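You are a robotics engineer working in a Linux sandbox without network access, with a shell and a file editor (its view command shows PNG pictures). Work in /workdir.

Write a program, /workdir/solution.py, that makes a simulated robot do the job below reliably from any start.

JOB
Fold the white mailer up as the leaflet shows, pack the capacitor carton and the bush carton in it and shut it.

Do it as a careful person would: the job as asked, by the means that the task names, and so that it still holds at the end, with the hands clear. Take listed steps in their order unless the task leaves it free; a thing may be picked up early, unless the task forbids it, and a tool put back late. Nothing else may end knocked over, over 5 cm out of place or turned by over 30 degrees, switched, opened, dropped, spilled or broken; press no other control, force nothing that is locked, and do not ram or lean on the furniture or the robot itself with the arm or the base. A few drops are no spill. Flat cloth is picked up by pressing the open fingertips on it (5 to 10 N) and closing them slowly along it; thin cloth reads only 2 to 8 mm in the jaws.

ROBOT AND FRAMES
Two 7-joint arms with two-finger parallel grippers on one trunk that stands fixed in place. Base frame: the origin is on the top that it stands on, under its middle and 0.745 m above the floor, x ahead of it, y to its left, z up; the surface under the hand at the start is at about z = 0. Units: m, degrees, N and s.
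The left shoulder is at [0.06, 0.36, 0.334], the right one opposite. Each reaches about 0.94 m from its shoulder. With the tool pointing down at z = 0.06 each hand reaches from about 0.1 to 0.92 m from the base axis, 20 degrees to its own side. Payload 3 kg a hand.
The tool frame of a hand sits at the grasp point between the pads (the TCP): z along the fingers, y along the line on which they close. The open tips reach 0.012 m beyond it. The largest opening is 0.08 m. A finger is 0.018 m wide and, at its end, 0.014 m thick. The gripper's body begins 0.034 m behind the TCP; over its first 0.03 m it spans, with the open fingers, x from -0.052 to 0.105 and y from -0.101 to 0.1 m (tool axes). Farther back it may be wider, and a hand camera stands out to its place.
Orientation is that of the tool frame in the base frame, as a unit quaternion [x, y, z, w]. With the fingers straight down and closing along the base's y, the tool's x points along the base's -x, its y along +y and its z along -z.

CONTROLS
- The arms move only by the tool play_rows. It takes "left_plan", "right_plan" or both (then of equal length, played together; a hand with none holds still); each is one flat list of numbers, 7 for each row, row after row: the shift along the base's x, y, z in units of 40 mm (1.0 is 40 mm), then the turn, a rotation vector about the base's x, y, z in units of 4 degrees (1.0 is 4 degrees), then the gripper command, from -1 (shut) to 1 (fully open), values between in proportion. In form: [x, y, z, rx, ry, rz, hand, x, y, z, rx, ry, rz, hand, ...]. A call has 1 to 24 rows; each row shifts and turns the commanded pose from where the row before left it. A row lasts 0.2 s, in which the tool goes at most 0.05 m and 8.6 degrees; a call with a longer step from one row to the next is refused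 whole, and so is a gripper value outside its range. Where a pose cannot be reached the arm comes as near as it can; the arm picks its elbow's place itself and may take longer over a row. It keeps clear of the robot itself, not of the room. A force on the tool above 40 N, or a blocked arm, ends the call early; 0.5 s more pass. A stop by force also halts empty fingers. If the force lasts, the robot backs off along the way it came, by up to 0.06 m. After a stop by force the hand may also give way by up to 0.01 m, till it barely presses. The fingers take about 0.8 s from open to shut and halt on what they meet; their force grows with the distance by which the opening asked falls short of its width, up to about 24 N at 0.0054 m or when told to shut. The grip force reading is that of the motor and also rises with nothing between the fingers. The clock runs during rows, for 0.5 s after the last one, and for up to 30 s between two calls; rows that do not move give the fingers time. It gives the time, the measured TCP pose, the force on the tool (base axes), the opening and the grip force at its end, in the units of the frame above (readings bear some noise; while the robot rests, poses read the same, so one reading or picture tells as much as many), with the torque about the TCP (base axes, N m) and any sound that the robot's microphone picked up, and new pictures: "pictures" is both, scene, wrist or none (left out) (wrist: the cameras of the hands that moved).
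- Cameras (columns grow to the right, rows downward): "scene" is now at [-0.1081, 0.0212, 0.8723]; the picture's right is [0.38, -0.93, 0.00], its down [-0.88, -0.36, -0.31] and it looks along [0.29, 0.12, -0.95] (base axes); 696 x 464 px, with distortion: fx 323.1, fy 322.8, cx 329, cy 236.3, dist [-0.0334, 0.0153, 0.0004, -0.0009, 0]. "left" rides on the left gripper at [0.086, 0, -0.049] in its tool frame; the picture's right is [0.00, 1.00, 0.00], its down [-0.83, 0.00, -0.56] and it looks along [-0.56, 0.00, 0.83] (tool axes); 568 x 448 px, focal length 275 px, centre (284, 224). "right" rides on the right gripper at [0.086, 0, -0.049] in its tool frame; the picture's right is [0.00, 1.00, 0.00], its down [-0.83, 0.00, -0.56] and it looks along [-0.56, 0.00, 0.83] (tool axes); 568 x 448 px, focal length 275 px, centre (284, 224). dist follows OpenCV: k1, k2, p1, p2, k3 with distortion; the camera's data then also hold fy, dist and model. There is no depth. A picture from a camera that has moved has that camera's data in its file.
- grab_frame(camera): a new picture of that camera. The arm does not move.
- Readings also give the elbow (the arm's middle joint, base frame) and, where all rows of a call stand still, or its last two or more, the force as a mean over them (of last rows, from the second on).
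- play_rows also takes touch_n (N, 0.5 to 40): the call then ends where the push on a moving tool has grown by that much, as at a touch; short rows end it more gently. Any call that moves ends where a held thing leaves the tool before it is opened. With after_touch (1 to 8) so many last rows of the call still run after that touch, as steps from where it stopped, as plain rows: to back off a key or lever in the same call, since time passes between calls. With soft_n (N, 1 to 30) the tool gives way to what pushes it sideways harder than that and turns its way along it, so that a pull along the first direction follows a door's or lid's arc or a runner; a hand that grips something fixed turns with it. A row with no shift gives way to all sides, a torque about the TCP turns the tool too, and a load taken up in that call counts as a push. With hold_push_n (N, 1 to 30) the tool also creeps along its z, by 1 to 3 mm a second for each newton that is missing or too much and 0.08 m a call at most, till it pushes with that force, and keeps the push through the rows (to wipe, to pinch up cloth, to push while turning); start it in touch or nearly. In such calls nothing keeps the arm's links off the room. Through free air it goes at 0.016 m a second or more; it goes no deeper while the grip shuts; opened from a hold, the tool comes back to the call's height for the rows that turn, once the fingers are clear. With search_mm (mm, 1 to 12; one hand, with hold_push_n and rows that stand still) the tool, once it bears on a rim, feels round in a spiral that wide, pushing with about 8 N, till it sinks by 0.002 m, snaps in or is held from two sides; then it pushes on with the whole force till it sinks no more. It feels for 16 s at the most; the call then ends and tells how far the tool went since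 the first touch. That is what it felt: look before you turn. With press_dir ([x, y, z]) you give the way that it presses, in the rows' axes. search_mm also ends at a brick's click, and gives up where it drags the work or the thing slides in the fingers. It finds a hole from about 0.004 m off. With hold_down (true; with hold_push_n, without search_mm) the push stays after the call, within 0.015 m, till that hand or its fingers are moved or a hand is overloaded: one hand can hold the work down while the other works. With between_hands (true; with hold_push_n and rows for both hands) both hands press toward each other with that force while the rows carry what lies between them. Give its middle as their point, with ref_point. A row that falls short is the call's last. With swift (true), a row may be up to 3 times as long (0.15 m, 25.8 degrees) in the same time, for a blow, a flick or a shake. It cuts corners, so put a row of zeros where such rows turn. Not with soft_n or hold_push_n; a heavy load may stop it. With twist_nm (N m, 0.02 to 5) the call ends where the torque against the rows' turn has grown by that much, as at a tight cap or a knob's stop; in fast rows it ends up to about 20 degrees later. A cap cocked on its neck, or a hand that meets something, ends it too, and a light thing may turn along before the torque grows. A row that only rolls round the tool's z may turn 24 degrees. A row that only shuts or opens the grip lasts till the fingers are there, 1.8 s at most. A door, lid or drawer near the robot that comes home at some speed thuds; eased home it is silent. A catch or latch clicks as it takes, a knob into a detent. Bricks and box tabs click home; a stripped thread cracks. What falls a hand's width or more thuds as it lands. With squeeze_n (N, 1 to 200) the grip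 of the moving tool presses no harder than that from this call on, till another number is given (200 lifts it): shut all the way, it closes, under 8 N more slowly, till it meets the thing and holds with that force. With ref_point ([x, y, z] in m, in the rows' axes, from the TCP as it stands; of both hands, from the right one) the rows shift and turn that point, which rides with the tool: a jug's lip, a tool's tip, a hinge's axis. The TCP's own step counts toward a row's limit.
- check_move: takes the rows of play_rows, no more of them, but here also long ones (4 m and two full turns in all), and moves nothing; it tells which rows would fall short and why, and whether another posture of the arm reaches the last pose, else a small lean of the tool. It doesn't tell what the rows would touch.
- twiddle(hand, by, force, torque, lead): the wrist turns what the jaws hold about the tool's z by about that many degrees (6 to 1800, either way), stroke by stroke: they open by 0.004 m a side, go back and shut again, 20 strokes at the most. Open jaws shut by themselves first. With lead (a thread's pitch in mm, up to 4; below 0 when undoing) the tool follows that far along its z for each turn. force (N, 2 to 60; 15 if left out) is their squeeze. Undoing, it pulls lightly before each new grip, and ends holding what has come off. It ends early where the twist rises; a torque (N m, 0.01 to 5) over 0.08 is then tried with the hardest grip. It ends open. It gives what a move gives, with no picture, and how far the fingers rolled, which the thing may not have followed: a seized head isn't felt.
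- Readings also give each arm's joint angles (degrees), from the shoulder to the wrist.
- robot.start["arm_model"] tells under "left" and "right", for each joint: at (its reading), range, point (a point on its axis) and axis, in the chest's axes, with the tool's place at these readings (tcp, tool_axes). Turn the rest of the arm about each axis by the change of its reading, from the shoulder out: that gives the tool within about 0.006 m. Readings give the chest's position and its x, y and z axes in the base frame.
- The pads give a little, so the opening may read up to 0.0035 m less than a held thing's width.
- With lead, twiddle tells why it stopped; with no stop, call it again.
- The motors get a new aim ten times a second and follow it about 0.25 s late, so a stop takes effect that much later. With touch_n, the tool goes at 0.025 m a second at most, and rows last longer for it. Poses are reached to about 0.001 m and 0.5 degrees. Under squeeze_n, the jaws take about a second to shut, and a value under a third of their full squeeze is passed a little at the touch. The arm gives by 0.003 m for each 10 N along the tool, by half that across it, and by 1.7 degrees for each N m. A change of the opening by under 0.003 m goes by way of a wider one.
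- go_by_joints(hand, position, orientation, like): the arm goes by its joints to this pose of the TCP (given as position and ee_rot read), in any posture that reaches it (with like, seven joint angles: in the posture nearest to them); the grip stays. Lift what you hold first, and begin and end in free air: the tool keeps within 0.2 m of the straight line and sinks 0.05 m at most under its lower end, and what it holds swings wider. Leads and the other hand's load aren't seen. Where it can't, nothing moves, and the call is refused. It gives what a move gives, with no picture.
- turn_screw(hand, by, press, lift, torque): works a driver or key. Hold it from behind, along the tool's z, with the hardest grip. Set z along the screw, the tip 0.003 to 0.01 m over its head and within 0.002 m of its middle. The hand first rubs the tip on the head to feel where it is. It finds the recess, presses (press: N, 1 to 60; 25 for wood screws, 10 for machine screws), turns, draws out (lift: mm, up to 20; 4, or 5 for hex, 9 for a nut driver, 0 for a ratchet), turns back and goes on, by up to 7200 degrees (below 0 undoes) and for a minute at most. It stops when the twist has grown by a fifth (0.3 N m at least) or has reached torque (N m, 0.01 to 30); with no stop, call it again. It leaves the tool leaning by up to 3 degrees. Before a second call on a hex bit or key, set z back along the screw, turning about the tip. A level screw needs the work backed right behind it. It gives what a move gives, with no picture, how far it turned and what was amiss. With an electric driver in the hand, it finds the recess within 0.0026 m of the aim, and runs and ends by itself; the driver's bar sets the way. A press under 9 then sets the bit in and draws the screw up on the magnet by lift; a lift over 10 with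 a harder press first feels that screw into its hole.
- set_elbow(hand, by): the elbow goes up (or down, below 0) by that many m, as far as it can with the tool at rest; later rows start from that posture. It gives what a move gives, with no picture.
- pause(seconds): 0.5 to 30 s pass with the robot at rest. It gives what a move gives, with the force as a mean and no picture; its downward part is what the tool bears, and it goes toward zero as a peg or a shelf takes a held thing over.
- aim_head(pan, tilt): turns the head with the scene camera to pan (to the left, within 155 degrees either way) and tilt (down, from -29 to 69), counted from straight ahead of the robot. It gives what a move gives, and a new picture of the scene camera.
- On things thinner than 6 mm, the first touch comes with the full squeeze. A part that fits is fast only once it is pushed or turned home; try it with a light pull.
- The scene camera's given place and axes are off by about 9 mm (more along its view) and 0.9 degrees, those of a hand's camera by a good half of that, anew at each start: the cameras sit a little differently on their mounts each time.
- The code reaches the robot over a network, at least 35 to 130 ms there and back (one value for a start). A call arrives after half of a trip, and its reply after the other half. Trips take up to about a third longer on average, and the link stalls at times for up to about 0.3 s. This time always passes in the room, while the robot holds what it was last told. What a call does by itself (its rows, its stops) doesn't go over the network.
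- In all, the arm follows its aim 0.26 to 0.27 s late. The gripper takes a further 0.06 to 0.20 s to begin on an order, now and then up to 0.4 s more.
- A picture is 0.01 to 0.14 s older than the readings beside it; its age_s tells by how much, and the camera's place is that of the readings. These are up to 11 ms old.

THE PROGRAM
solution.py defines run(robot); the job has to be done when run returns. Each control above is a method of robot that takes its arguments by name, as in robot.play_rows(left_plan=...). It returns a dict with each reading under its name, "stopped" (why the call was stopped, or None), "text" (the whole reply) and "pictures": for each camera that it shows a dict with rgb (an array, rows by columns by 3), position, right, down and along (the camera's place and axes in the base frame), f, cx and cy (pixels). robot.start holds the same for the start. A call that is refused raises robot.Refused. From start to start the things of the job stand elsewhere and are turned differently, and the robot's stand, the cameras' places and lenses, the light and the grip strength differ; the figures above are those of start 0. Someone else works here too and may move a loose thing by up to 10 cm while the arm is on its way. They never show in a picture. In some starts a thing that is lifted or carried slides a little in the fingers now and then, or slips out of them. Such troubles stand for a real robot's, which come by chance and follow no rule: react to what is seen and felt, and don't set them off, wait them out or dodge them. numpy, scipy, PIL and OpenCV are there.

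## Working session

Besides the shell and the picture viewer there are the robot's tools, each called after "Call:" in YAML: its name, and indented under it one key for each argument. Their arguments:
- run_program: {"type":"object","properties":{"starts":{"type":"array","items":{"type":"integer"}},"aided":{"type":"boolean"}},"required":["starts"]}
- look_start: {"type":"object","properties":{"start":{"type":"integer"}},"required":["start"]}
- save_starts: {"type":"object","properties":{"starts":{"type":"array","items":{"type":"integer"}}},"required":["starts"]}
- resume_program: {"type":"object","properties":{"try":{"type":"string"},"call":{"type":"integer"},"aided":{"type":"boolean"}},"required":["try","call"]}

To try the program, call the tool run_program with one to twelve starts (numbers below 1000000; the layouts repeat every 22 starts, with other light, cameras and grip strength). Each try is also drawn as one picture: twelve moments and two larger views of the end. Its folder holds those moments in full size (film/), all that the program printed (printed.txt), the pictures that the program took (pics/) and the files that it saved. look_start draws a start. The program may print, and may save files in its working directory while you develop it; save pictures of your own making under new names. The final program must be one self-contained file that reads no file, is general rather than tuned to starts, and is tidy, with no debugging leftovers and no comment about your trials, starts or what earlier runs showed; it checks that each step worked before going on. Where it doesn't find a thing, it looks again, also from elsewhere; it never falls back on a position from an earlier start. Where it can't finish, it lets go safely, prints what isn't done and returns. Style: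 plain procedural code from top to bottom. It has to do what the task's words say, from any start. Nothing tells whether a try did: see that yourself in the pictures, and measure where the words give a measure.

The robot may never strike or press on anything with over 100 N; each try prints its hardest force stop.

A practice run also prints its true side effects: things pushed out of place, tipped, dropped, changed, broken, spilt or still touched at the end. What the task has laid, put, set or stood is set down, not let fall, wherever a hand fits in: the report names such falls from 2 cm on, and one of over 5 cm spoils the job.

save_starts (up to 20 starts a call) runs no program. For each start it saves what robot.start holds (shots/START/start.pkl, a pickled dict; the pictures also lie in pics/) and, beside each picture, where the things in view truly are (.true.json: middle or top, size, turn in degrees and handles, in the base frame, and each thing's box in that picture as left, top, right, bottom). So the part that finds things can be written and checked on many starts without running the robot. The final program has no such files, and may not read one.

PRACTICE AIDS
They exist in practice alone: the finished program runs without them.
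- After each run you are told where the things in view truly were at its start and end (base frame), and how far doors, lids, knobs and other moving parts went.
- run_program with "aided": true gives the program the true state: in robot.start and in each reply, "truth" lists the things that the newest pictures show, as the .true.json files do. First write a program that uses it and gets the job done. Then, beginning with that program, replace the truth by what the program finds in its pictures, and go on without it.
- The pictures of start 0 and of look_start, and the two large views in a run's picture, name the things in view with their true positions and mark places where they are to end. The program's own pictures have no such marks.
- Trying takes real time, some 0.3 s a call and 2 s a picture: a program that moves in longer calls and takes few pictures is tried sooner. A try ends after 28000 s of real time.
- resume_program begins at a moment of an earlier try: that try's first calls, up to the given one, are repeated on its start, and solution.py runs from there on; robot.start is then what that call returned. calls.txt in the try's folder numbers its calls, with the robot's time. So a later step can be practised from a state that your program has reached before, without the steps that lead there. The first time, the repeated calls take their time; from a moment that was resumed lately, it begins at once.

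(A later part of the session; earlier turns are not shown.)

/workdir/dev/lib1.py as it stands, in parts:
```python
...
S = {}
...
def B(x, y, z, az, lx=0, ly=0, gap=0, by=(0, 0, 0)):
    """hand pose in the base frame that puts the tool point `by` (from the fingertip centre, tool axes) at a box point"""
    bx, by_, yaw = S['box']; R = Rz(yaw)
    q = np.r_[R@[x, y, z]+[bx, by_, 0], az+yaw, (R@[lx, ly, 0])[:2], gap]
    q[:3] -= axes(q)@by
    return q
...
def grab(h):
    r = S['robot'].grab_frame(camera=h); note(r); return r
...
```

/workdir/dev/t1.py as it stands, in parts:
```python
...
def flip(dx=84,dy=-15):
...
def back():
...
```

```bash
cd /workdir && ls && ls dev && cat dev/lib1.py
```

```text
dev
pics
runs
shots
solution.py
start0
kin.py
layouts.py
lib0.py
lib1.py
mont.py
post.py
s1.py
s2.py
s3.py
t1.py
vis.py
import numpy as np, json, pickle, time
from scipy.spatial.transform import Rotation as Rot
np.set_printoptions(precision=1, suppress=True, linewidth=220)
S = {}
AM = {'left': {'at': [2.14, -30.61, -0.38, 147.1, -0.21, 63.51, 1.91], 'range': [[-164.0, 164.0], [-99.0, 99.0], [-164.0, 164.0], [6.0, 174.0], [-164.0, 164.0], [-33.0, 179.0], [-209.0, 119.0]], 'point': [[0.06, 0.36, 0.0], [0.06, 0.36, 0.0], [-0.1008, 0.366, 0.272], [-0.0298, 0.3639, 0.314], [0.3505, 0.3515, 0.2165], [0.3505, 0.3515, 0.2165], [0.4384, 0.3486, 0.1095]], 'axis': [[0.0, 0.0, -1.0], [0.0373, 0.9993, 0.0], [0.5088, -0.019, -0.8607], [0.0316, 0.9995, -0.0033], [-0.8945, 0.0298, 0.4462], [0.0333, 0.9994, 0.0], [0.0001, 0.0, 1.0]], 'slides': [False, False, False, False, False, False, False], 'tcp': [0.4384, 0.3486, 0.0095], 'tool_axes': [[-1.0, 0.0001, 0.0001], [0.0001, 1.0, 0.0], [-0.0001, 0.0, -1.0]]}, 'right': {'at': [34.18, 1.69, 4.97, 120.91, -0.18, 57.41, 39.24], 'range': [[-164.0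, 164.0], [-99.0, 99.0], [-164.0, 164.0], [6.0, 174.0], [-164.0, 164.0], [-33.0, 179.0], [-209.0, 119.0]], 'point': [[0.06, -0.36, 0.0], [0.06, -0.36, 0.0], [0.0677, -0.3548, 0.3159], [0.1316, -0.3027, 0.3135], [0.4168, -0.0701, 0.1762], [0.4168, -0.0701, 0.1762], [0.4849, -0.0144, 0.0692]], 'axis': [[0.0, 0.0, 1.0], [-0.5618, 0.8273, 0.0], [0.0243, 0.0165, 0.9996], [-0.6314, 0.7755, 0.0025], [0.6525, 0.533, -0.5386], [-0.6326, 0.7745, 0.0], [0.0001, 0.0, -1.0]], 'slides': [False, False, False, False, False, False, False], 'tcp': [0.4849, -0.0144, -0.0308], 'tool_axes': [[-1.0, -0.0001, -0.0001], [-0.0001, 1.0, 0.0], [0.0001, 0.0, -1.0]]}}
HANDS = ('left', 'right')
SIDE = {'left': 1, 'right': -1}
TIP = 12.3
class Stop(Exception): pass
def run(robot):
    begin(robot)
    try: main()
    except Stop: pass
def sind(a): return np.sin(np.radians(a))
def cosd(a): return np.cos(np.radians(a))
def wrap(a): return (a+180) % 360-180
def Rz(a): return Rot.from_euler('z', a, degrees=True).as_matrix()
def axes(q): return Rot.from_rotvec([-q[5], q[4], 0], degrees=True).as_matrix()@Rz(q[3])@np.diag([1., -1, -1])
def tcp(q): return (np.asarray(q[:3])-axes(q)[:, 2]*TIP)/1000
def measured(h, near=None):
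    r = S['r']; R = Rot.from_quat(r[h+'_ee_rot']).as_matrix(); up = -R[:, 2]
    lean = up[:2]/max(np.hypot(*up[:2]), 1e-9)*np.degrees(np.arctan2(np.hypot(*up[:2]), up[2]))
    x = Rot.from_rotvec([lean[1], -lean[0], 0], degrees=True).apply(R[:, 0])
    near = S['c'][h][3] if near is None else near
    return np.r_[np.array(r[h+'_position'])*1000+R[:, 2]*TIP, near+wrap(np.degrees(np.arctan2(x[1], x[0]))-near), lean, r[h+'_width']*1000]
def begin(robot):
    S['robot'] = robot; S['T'] = {}; S['model'] = robot.start.get('arm_model', AM)
    note(robot.start); S['r'] = robot.pause(seconds=0.5); note(S['r']); S['c'] = {}
    for h in HANDS:
        j = S['r'][h+'_joint angles']
        S['c'][h] = measured(h, SIDE[h]*(180-j[0]-j[2]+j[4]+j[6]))
        if S['r'][h+'_finger_force'] > 4: S['c'][h][6] = 0
    locate()
def note(r):
    S['seen'] = set()
    for t in r.get('truth', []):
        n = t['name'].replace('white mailer ', ''); S['T'][n] = t; S['seen'].add(n)
def locate():
    t = S['T']['white mailer']; S['box'] = np.array([t['centre'][0]*1000, t['centre'][1]*1000, wrap(t['yaw']-90)]); return S['box']
NAMES = [('F', 'front wall'), ('B', 'back wall'), ('lid', 'lid'), ('tuck', 'tuck flap'), ('|+ fe', 'right front ear'), ('be', 'right back ear'), ('o', 'right outer wall'), ('t', 'right wall top'), ('i', 'right inner wall'), ('w', 'right lid wing'),
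         ('|- fe', 'left front ear'), ('be', 'left back ear'), ('o', 'left outer wall'), ('t', 'left wall top'), ('i', 'left inner wall'), ('w', 'left lid wing')]
def angles():
    T = S['T']; m = T['white mailer']; out = []
    for a, n in NAMES:
        if n in S['seen'] and abs(T[n]['now']) > 0.6: out.append(f"{a}={T[n]['now']:.0f}")
        elif a[0] == '|': out.append(a[:2])
    return ' '.join(out)+f" @{np.array(m['centre'])*1000} {wrap(m['yaw']-90):.0f} tilt {m.get('tilt')}"+('' if 'white mailer' in S['seen'] else '?')
def B(x, y, z, az, lx=0, ly=0, gap=0, by=(0, 0, 0)):
    """hand pose in the base frame that puts the tool point `by` (from the fingertip centre, tool axes) at a box point"""
    bx, by_, yaw = S['box']; R = Rz(yaw)
    q = np.r_[R@[x, y, z]+[bx, by_, 0], az+yaw, (R@[lx, ly, 0])[:2], gap]
    q[:3] -= axes(q)@by
    return q
def inbox(q):
    bx, by, yaw = S['box']; R = Rz(-yaw)
    return np.r_[R@(q[:3]-[bx, by, 0]), q[3]-yaw, (R@[q[4], q[5], 0])[:2], q[6]]
def rows(h, way, step=30, turn=7):
    q = S['c'][h]; out = []
    for w in way:
        w = np.asarray(w, float)
        ang = np.hypot(w[3]-q[3], np.hypot(*(w-q)[4:6]))
        n = int(max(1, np.ceil(np.linalg.norm(tcp(w)-tcp(q))*1000/step-1e-6), np.ceil(ang/turn)))
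        out += [q+(w-q)*k/n for k in range(1, n+1)]; q = w
    return out
def play(paths, rest=0, **kw):
    n = max(len(v) for v in paths.values())+rest
    paths = {h: list(v)+[v[-1]]*(n-len(v)) for h, v in paths.items()}
    size = int(np.ceil(n/np.ceil(n/24)))
    for i in range(0, n, size):
        plans = {}
        for h, v in paths.items():
            flat = []
            for q in v[i:i+size]:
                q0 = S['c'][h]
                flat += [*((tcp(q)-tcp(q0))/0.04), *(Rot.from_matrix(axes(q)@axes(q0).T).as_rotvec(degrees=True)/4), np.clip(q[6]/40-1, -1, 1)]
                S['c'][h] = np.array(q)
            plans[h+'_plan'] = [float(x) for x in flat]
        S['r'] = S['robot'].play_rows(**plans, **kw); note(S['r'])
        open('texts.txt','a').write(S['r']['text']+'\n====\n')
        odd = [l for l in S['r']['text'].split('\n') if any(w in l for w in ('short', 'sound', 'leant', 'click', 'heard', 'stopped'))]
        odd = [l[:200] for l in odd if 'as much as was asked' not in l]
        if odd: print('   !!', odd)
        if S['r']['stopped'] or 'out of reach' in S['r']['text']:
            if 'out of reach' in S['r']['text'] or 'blocked' in S['r']['text']:
                for h in paths: show(h, f"ABORT at {measured(h)}", True)
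                raise Stop
            for h in paths: S['c'][h][:6] = measured(h)[:6]
            return False
    for h in paths:
        e = measured(h)[:3]-S['c'][h][:3]
        if np.linalg.norm(e) > 3+np.linalg.norm(force(h))/1.5: print('   resync', h, e); S['c'][h][:3] += e
    return True
def go(h, *way, step=30, turn=7, rest=0, **kw): return play({h: rows(h, way, step, turn)}, rest, **kw)
def up(q, z):
    q = np.array(q); q[2] = z; return q
def alter(h, **kw):
    q = S['c'][h].copy()
    for k, v in kw.items(): q[['x', 'y', 'z', 'az', 'lx', 'ly', 'gap'].index(k)] = v
    return q
def joints(h, q, like=None):
    kw = {} if like is None else {'like': [float(v) for v in like]}
    S['r'] = S['robot'].go_by_joints(hand=h, position=[float(v) for v in tcp(q)], orientation=[float(v) for v in Rot.from_matrix(axes(q)).as_quat()], **kw); note(S['r'])
    S['c'][h][:6] = q[:6]
    if S['r']['stopped']: print('   !!', S['r']['stopped']); S['c'][h][:6] = measured(h)[:6]
def grab(h):
    r = S['robot'].grab_frame(camera=h); note(r); return r
def force(h): return Rz(-S['box'][2])@np.array(S['r'].get(h+'_mean force', S['r'][h+'_ft_force']))
def show(h, tag='', J=False):
    m = measured(h)
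    print(tag, h[0], inbox(m)[:3], 'e', (inbox(m)-inbox(S['c'][h]))[:3], 'F', force(h), f'w{m[6]:.0f}', angles(), *(['J', np.round(S['r'][h+'_joint angles']).astype(int)] if J else []))
def forward(h, j):
    m = S['model'][h]; R = np.eye(3); t = np.zeros(3)
    for a, p, at, v in zip(m['axis'], m['point'], m['at'], j):
        Q = Rot.from_rotvec(R@a*(v-at), degrees=True).as_matrix(); p = R@p+t
        R, t = Q@R, Q@(t-p)+p
    return R@m['tcp']+t+S['r']['chest position'], R@np.array(m['tool_axes']).T
def posture(h, j, az):
    p, R = forward(h, j)
    S['r'] = S['robot'].go_by_joints(hand=h, position=[float(v) for v in p], orientation=[float(v) for v in Rot.from_matrix(R).as_quat()], like=[float(v) for v in j]); note(S['r'])
    if S['r']['stopped']: print('   !!', S['r']['stopped'])
    S['c'][h][:6] = measured(h, az)[:6]
def fly(h, q):
    q = np.array(q, float); s = SIDE[h]
    j1 = -s*np.degrees(np.arctan2(q[1]-360*s, q[0]-60))
    joints(h, q, [j1, 10, 0, 140, 0, 30, s*q[3]-180+j1])
def can(h, *way):
    q0 = S['c'][h]; flat = []
    for q in way:
        q = np.array(q, float)
        flat += [*((tcp(q)-tcp(q0))/0.04), *(Rot.from_matrix(axes(q)@axes(q0).T).as_rotvec(degrees=True)/4), np.clip(q[6]/40-1, -1, 1)]; q0 = q
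    t = S['robot'].check_move(**{h+'_plan': [float(v) for v in flat]})['text']; S['why'] = t
    return 'short by' not in t
def limit(f, good, bad, n=6):
    for k in range(n):
        m = (good+bad)/2
        if f(m): good = m
        else: bad = m
    return round(good)
```

```bash
cd /workdir && cat dev/s1.py dev/s2.py dev/t1.py
```

```text
def slot(s, f, z, gap): return B(0, 81*s, z, 90*f, ly=-35*f, gap=gap, by=(-9,0,0))
def place(goals, s=1, f=1):
    h='left'; locate()
    go(h, slot(s,f,120,41)); go(h, slot(s,f,7,41), step=20); go(h, slot(s,f,-0.5,41), step=1.5, rest=1); go(h, slot(s,f,-0.5,0), rest=3, squeeze_n=200); show(h,'slot',True)
    way=[]
    for g in goals:
        b0=S['box'].copy(); d=np.array(g)-b0; n=int(max(np.hypot(*d[:2])/12, abs(d[2])/4))+1
        for k in range(1,n+1): S['box']=b0+d*k/n; way.append(slot(s,f,0.3,0))
    go(h,*way,rest=2); show(h,'placed',True)
    go(h, slot(s,f,0.3,41), rest=1); go(h, slot(s,f,8,41), step=3); go(h, slot(s,f,60,41)); locate()
def lift(h, hinge, out, L, top, over=4, step=5, z0=-0.3, az=None, stops=(), lean=0, leave=True, side=-4):
    e=np.array([cosd(out),sind(out)]); az=out if az is None else az; s=np.sign(cosd(az-out))
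    def P(a,r,z=z0): return B(*(np.array(hinge)+r*cosd(a)*e),z+0.98+r*sind(a),az,*(lean*a/top*e+side*np.array([-e[1],e[0]])),gap=0,by=(-9*s,0,0))
    go(h,P(0,L+4,70)); go(h,P(0,L+4,6)); go(h,P(0,L+4,0.2),step=1.2,rest=1); go(h,P(0,L,0.2),P(0,L-over),step=1.2,rest=1); show(h,'push',True)
    a=0
    for b in (*stops,top):
        go(h,*[P(l,L-over) for l in np.linspace(a,b,int(np.ceil((b-a)/step))+1)[1:]]); show(h,b); a=b
    if leave: go(h,P(top,L+15),step=5,rest=1); show(h,'rest')
def wall(a,gap,y=26,r=18,az=90): return B(52.5+r*cosd(a),y,1.5+r*sind(a),az,lx=90-a,gap=gap)
def carry(h,f,goals):
    way=[]
    for g in goals:
        b0=S['box'].copy(); d=np.array(g)-b0; n=int(max(np.hypot(*d[:2])/15, abs(d[2])/5))+1
        for k in range(1,n+1): S['box']=b0+d*k/n; way.append(f())
    go(h,*way,rest=1)
LOW=[340,-220,100,-180,0,0,80]
PARK={'right':[480,-380,330,-180,0,0,80],'left':[480,300,330,90,0,0,80]}
def front():
    A,H='left','right'
    fly(H,[330,-60,200,-160,0,0,80]); go(H, B(-32,0,60,-180,gap=80), B(-32,0,7,-180,-4,gap=80)); go(H,B(-32,0,2,-180,-4,gap=80), B(-31,-1.5,-6,-180,-4,gap=80), step=1.2, rest=2); show(H,'hold',True)
    fly(A,[390,50,200,21,0,0,0])
    lift(A,(52.5,26),0,58.5,75,over=6,lean=8)
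    go(A,[400,120,200,21,0,0,80])
    go(H,B(-32,0,20,-180,gap=80),step=5); go(H,B(0,0,80,-180,gap=80),[290,-140,100,-170,0,0,80],LOW)
def front2():
    A,H='left','right'
    locate()
    fly(A,B(90,26,130,90,gap=80)); go(A,B(70,26,60,90,gap=80),B(70,26,11,90,gap=80))
    go(A,B(64,26,13,90,gap=30),wall(90,0,r=18),step=2.5,rest=2); show(A,'grip')
    go(A,*[wall(b,0,r=20) for b in (100,110,122)],rest=1); show(A,120,True)
    go(A,*[wall(b,0,r=20) for b in (115,105)]); show(A,'back')
    carry(A,lambda:wall(105,0,r=21),[(240,-125,0),(285,-140,0)]); show(A,'carry',True)
    go(A,wall(102,80,r=21),rest=2); go(A,wall(102,80,r=110)); locate(); show(A,'free')
def hold(h,x,y,az,gap=80,z=-5,lx=0,ly=0,by=(0,0,0)):
    P=lambda z:B(x,y,z,az,lx,ly,gap,by)
    go(h,P(110),P(8)); go(h,P(z),step=1.2,rest=2); show(h,'hold',True)
def unhold(h,z=100):
    go(h,alter(h,z=S['c'][h][2]+15),step=4); go(h,alter(h,z=z))
def tilt(a,lam,gap=0,y=60,r=20): return B(-52.5+105*cosd(a)-r*sind(lam),y,1.5+105*sind(a)+r*cosd(lam),90,lx=-lam,gap=gap)
def front2():
    A,H='left','right'
    locate()
    fly(A,B(90,60,130,90,gap=80)); go(A,B(70,60,60,90,gap=80),B(70,60,11,90,gap=80))
    go(A,B(64,60,13,90,gap=30),tilt(0,0,r=18),step=2.5,rest=2); show(A,'grip')
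    go(A,tilt(0,10,r=19)); carry(A,lambda:tilt(0,10,r=19),[(245,-70,0)]); show(A,'carry',True); locate()
    P=lambda z:B(-88,-20,z,-180,-4,gap=80)
    go(H,[260,-155,70,-180,0,0,80],[220,-150,40,-180,0,0,80],[165,-120,20,-180,0,0,80],P(8)); go(H,P(-3),step=1.2,rest=2); show(H,'hold',True)
    for a0,a1 in ((0,20),(20,45),(45,65),(65,30)):
        go(A,*[tilt(a,10-a/6.5) for a in np.linspace(a0,a1,6)[1:]],rest=1); show(A,a1); print(force(H))
    go(H,P(15),step=4); grab('scene'); raise Stop
    carry(A,lambda:tilt(30,5),[(255,-135,0)]); go(A,*[tilt(a,5) for a in (20,10,0)]); show(A,'down',True)
def front():
    A,H='left','right'
    go(A,up(S['c'][A],150)); fly(A,[400,60,220,20,0,0,0])
    P=lambda z,x=-38:B(x,28,z,-180,4,gap=80)
    fly(H,[330,-90,170,-180,0,0,80]); go(H,[250,-100,90,-180,0,0,80],P(40),P(7)); go(H,P(2),P(-6,-37),step=1.2,rest=2); show(H,'hold',True); locate()
    go(A,B(130,28,130,0))
    lift(A,(52.5,28),0,58.5,70,over=6,lean=8)
    def Q(a,r=48,off=0): return B(52.5+r*cosd(a)+(1.5+off)*sind(a),28,1.5+r*sind(a)-(1.5+off)*cosd(a),0,np.interp(a,[50,100,130],[0,30,42]),0,0,by=(-9,0,0))
    go(A,B(125,28,60,0),B(120,28,20,0)); 
    go(A,*[Q(a,off=o) for a,o in ((45,8),(60,6),(75,5),(90,4))],step=8); show(A,90)
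    for a in (105,120,130): go(A,Q(a,off=1),step=6,rest=1); show(A,a)
    S['robot'].pause(seconds=25); go(A,Q(105,off=1),Q(80,off=5),B(120,28,70,0,10),step=10); show(A,'rest')
    go(A,[400,60,220,20,0,0,0])
def shove(goal):
    H='right'
    go(H,B(-38,28,6,-180,4,gap=80),step=4); show(H,'unloaded'); go(H,B(30,0,6,-180,0,gap=80)); show(H,'near'); P=lambda:B(42.5,0,5,-180,0,gap=80); go(H,P(),step=2); show(H,'at')
    way=[]; b0=S['box'].copy(); d=np.array(goal)-b0
    for k in range(1,21): S['box']=b0+d*k/20; way.append(P())
    go(H,*way,rest=1); show(H,'shoved',True); locate()
def press(H,x,y,az,z0=9):
    P=lambda z:B(x,y,z,az,4*cosd(az),4*sind(az),80)
    go(H,alter(H,z=max(z0,S['c'][H][2])),step=4); go(H,P(z0)); go(H,P(9)); go(H,P(-6),step=1.2,rest=2); show(H,'hold'); locate()
def press(H,x,y,az,z0=9,z=-5):
    P=lambda z:B(x,y,z,az,4*cosd(az),4*sind(az),80)
    go(H,alter(H,z=max(z0,S['c'][H][2])),step=4); go(H,P(z0)); go(H,P(9)); go(H,P(z),step=1.2,rest=2); show(H,'hold',True); locate()
def flip(dx=84,dy=-15):
    h,H='left','right'; y=20
    P=lambda z,x=-66:B(x,y,z,-180,4,gap=80)
    go(H,alter(H,z=S['c'][H][2]+15),step=4); go(H,P(9)); go(H,P(-4),step=1.2,rest=2); show(H,'hold',True); locate()
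    def Q(a,r,d=0): return B(-52.5+r*cosd(a),y,1.7+r*sind(a)-d,0,np.interp(a,[10,47],[0,24]),-4,0,by=(-9,0,0))
    go(h,Q(0,130,-20),Q(0,125,-4)); go(h,Q(0,110),step=4); go(h,Q(0,102),step=1.2,rest=1); show(h,'push',True)
    go(h,*[Q(a,np.interp(a,[20,47],[102,105])) for a in np.linspace(0,47,20)[1:]],rest=1); show(h,47)
    go(H,P(5.5),step=2,rest=1); show(H,'loose')
    b0=S['box'].copy(); L=[];R=[]
    for k in range(1,13): S['box']=b0+np.array([dx,dy,0])*k/12; L.append(Q(47,105)); R.append(P(5.5))
    play({h:L,H:R},1); show(h,'moved'); print(force(H))
    go(h,Q(35,106),Q(25,106),Q(25,106)+[8,0,0,0,0,0,0],step=10); show(h,'eased'); go(h,alter(h,z=170),[330,120,200,20,0,0,80])
    go(H,P(5.5,-10),step=4); show(H,'rocked'); locate()
def back():
    h,H='left','right'; L=140
    press(H,28,-126,-160)
    def P(a,r,d=0,lean=2,az=40,out=0,gap=80): return B(-52.5-r*cosd(a),110,1.5-d+r*sind(a),az,-lean*sind(az),lean*cosd(az)+out,gap,by=(0,-gap/2,0))
    fly(h,[260,120,200,45,0,0,80]); go(h,[170,40,160,45,0,0,80],P(15,L+14,-60,az=45),P(15,L+14,10,az=45)); show(h,'down',True)
    f=lambda a,v:np.interp(a,[15,30,50,75,100],v)
    for a0,a1 in ((15,30),(30,50),(50,75),(75,90),(90,100)):
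        go(h,*[P(a,f(a,[L-2,L-4,L-8,L-12,L-12]),f(a,[10,10,8,6,6]),f(a,[4,15,15,5,-15]),f(a,[45,50,70,90,90]),f(a,[0,0,0,5,12])) for a in np.linspace(a0,a1,7)],step=10,rest=1); show(h,a1)
```

```bash
cd /workdir && ls runs | tail -5 && ls runs/065_start0 runs/065_start0/film && cat runs/065_start0/calls.txt | tail -30 && cat runs/065_start0/printed.txt | tail -30; tail -20 solution.py
```

```text
061_start0
062_start0
063_start0
064_start0
065_start0
runs/065_start0:
calls.txt
film
film.png
printed.txt
solution.py
texts.txt

runs/065_start0/film:
00_80s.png
01_85s.png
02_85s.png
03_90s.png
04_99s.png
05_99s.png
06_106s.png
07_106s.png
08_112s.png
09_123s.png
10_123s.png
11_127s.png
20 38.8 s play_rows
21 41.6 s play_rows
22 45.0 s play_rows
23 46.7 s play_rows
24 48.1 s play_rows
25 50.4 s play_rows
26 51.8 s play_rows
27 53.1 s play_rows
28 54.3 s play_rows
29 79.8 s pause
30 82.6 s play_rows
31 83.6 s pause
32 85.0 s play_rows
33 85.9 s play_rows
34 89.3 s play_rows
35 90.4 s play_rows
36 92.0 s play_rows
37 94.2 s play_rows
38 98.7 s play_rows
39 100.5 s play_rows
40 103.6 s play_rows
41 105.8 s play_rows
42 109.0 s play_rows
43 112.3 s play_rows
44 113.1 s play_rows
45 114.9 s play_rows
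46 115.7 s play_rows
47 117.9 s play_rows
48 123.3 s go_by_joints
49 126.5 s play_rows
   resync right [-2.5 -3.4  0.2]
hold r [-65.8  21.1   3.2] e [0.2 1.1 7.2] F [-5.9 -7.2 24.6] w80 F=76 |+ |- @[ 194. -111.    2.] 0 tilt 0 J [ 56  17  23 171  27  -7  52]
   resync left [1.6 3.1 0.5]
push l [62.9 17.5  1.4] e [ 4.4 -2.5 -0.3] F [11.3  3.   0.2] w0 F=102 |+ |- @[ 194. -111.    2.] 0 tilt 0 J [ 16  43  45 128 -59  38 -72]
47 l [26.6 19.3 75.4] e [-0.7 -0.9  0.6] F [ 2.1  1.5 -2.1] w0 F=75 B=47 |+ fe=1 o=2 |- @[ 177. -110.   40.] 0 tilt 48
loose r [-64.6  23.3   5.3] e [ 1.4  3.3 -0.2] F [-2.2 -0.4  2. ] w80 F=73 B=45 lid=2 |+ fe=1 o=1 |- @[ 176. -110.   42.] 0 tilt 47
moved l [26.6 19.4 75.6] e [-0.7 -0.8  0.8] F [ 2.4 -0.6  1.1] w0 F=73 B=43 lid=3 |+ fe=1 |- @[ 259. -125.   42.] 0 tilt 46
[-2.9 -0.2  0.5]
eased l [58.4 19.4 46.3] e [-2.  -0.6  1.3] F [-0.8 -1.3  1.2] w0 F=72 B=20 |+ fe=1 |- @[ 270. -126.   20.] 0 tilt 20
   resync left [-0.3 -3.1 -2.5]
rocked r [-8.7 23.   4.6] e [ 1.3  3.  -0.9] F [0.5 0.5 0.4] w80 F=72 B=18 |+ fe=1 |- @[ 276. -126.    3.] 0 tilt 1
   resync right [-0.4  3.4 -1.5]
   !! ['stopped in row 9 (right hand): the force on the tool passed its limit at 40 N (the readings are from after the stop); the commanded pose is now the measured one']
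hold r [  30.  -126.7    3.6] e [0. 0. 0.] F [0.9 0.1 1.1] w80 F=72 B=17 |+ fe=1 |- @[ 277. -129.    2.] -1 tilt 0 J [  1  21  31 173  37 -19 -26]
   !! ["left hand out of reach, approached as far as the arm can: row 13 (row 13: the arm would meet the robot's body; short by 0.014 m and 0.0 degrees)"]
ABORT at [106.4 -44.8  48.5  43.9  -1.4   1.4  80.1] l [-172.    81.2   48.5] e [ 0.9 -0.5 15.8] F [-0.5 -0.4 -0.3] w80 F=72 B=17 |+ |- @[ 277. -129.    2.] -1 tilt 0 J [ 68  14  12 154 -20  12 -37]
    def Q(a,r,d=0): return B(-52.5+r*cosd(a),y,1.7+r*sind(a)-d,0,np.interp(a,[10,47],[0,24]),-4,0,by=(-9,0,0))
    go(h,Q(0,130,-20),Q(0,125,-4)); go(h,Q(0,110),step=4); go(h,Q(0,102),step=1.2,rest=1); show(h,'push',True)
    go(h,*[Q(a,np.interp(a,[20,47],[102,105])) for a in np.linspace(0,47,20)[1:]],rest=1); show(h,47)
    go(H,P(5.5),step=2,rest=1); show(H,'loose')
    b0=S['box'].copy(); L=[];R=[]
    for k in range(1,13): S['box']=b0+np.array([dx,dy,0])*k/12; L.append(Q(47,105)); R.append(P(5.5))
    play({h:L,H:R},1); show(h,'moved'); print(force(H))
    go(h,Q(35,106),Q(25,106),Q(25,106)+[8,0,0,0,0,0,0],step=10); show(h,'eased'); go(h,alter(h,z=170),[330,120,200,20,0,0,80])
    go(H,P(5.5,-10),step=4); show(H,'rocked'); locate()
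def back():
    h,H='left','right'; L=140
    press(H,28,-126,-160)
    def P(a,r,d=0,lean=2,az=40,out=0,gap=80): return B(-52.5-r*cosd(a),110,1.5-d+r*sind(a),az,-lean*sind(az),lean*cosd(az)+out,gap,by=(0,-gap/2,0))
    fly(h,[260,120,200,45,0,0,80]); go(h,[170,40,160,45,0,0,80],P(15,L+14,-60,az=45),P(15,L+14,10,az=45)); show(h,'down',True)
    f=lambda a,v:np.interp(a,[15,30,50,75,100],v)
    for a0,a1 in ((15,30),(30,50),(50,75),(75,90),(90,100)):
        go(h,*[P(a,f(a,[L-2,L-4,L-8,L-12,L-12]),f(a,[10,10,8,6,6]),f(a,[4,15,15,5,-15]),f(a,[45,50,70,90,90]),f(a,[0,0,0,5,12])) for a in np.linspace(a0,a1,7)],step=10,rest=1); show(h,a1)
def main():
    S['c']['right']=B(-37,28,-6,-180,4,gap=80)
    flip(); back(); grab('scene')
```

View /workdir/runs/065_start0/film.png

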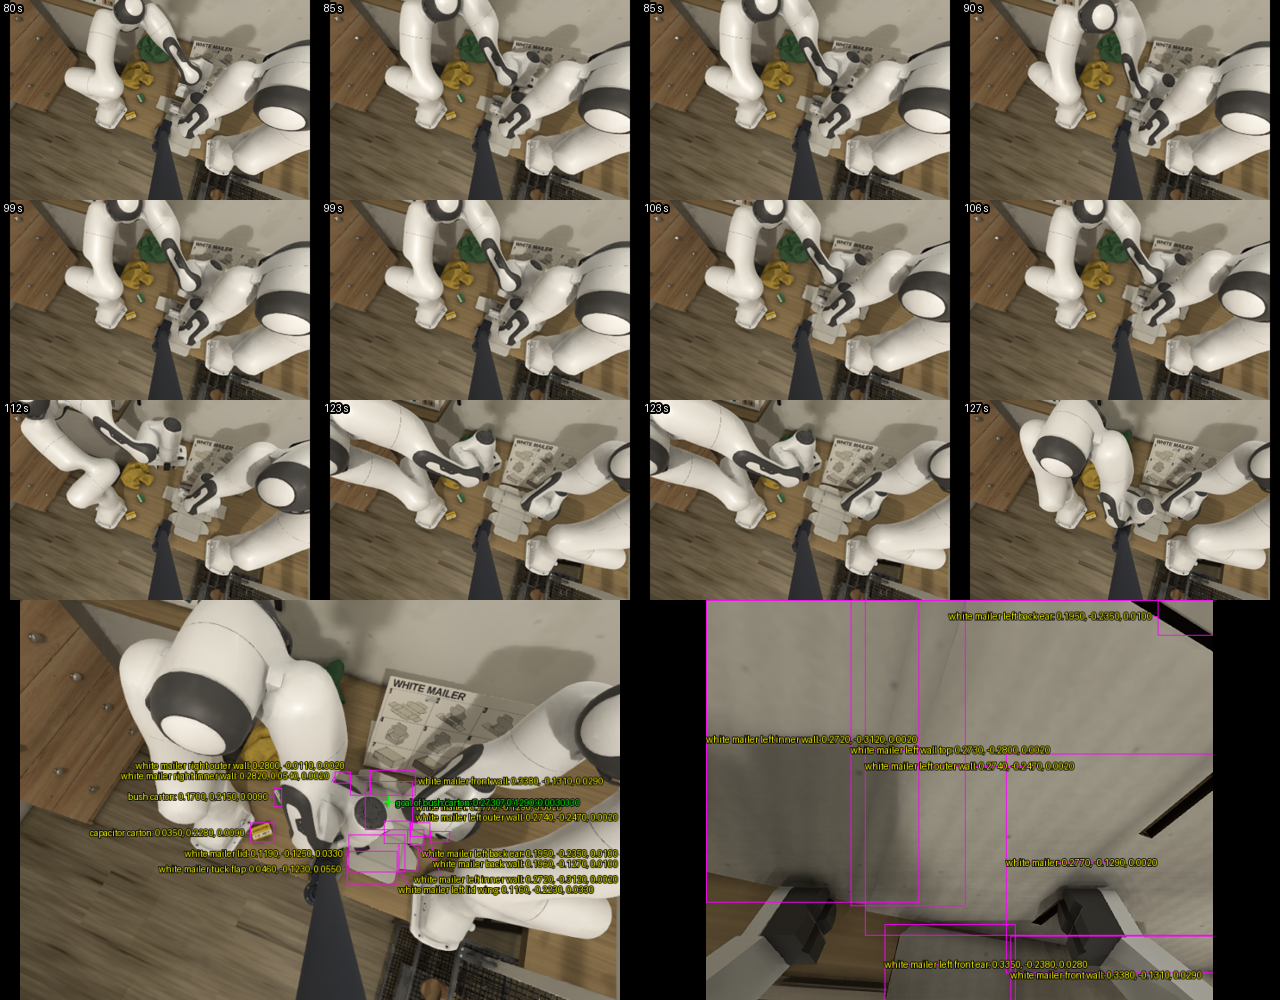

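View /workdir/start0/pics/000_scene.png

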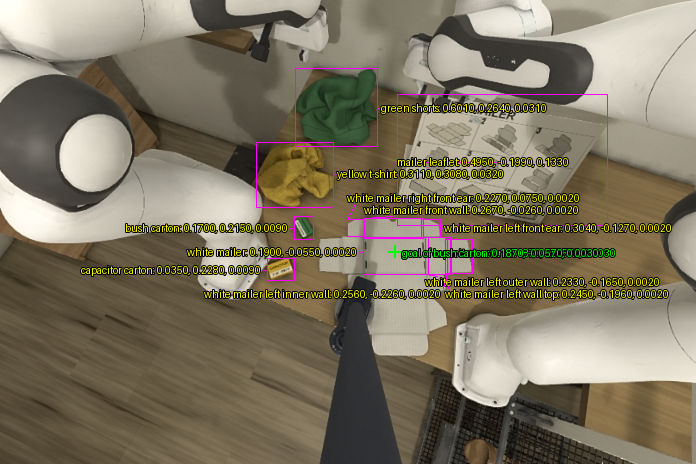

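```bash
cd /workdir && sed -i 's/> 3+np.linalg.norm(force(h))\/1.5/> 5+np.linalg.norm(force(h))\/1.5/' dev/lib1.py && sed -i 's/P(15,L+14,-60,az=45),P(15,L+14,10,az=45)/P(15,L+9,-60,az=45),P(15,L+9,10,az=45)/' dev/t1.py && cat > b.sh <<'E'
#!/bin/bash
cat dev/lib1.py dev/s1.py dev/s2.py dev/t1.py dev/t2.py > solution.py; cat >> solution.py
E
chmod +x b.sh; touch dev/t2.py; ./b.sh <<'E'
def main():
    S['c']['right']=B(-37,28,-6,-180,4,gap=80)
    flip(104,6); back(); grab('scene')
E
```

```text
(no output)
```

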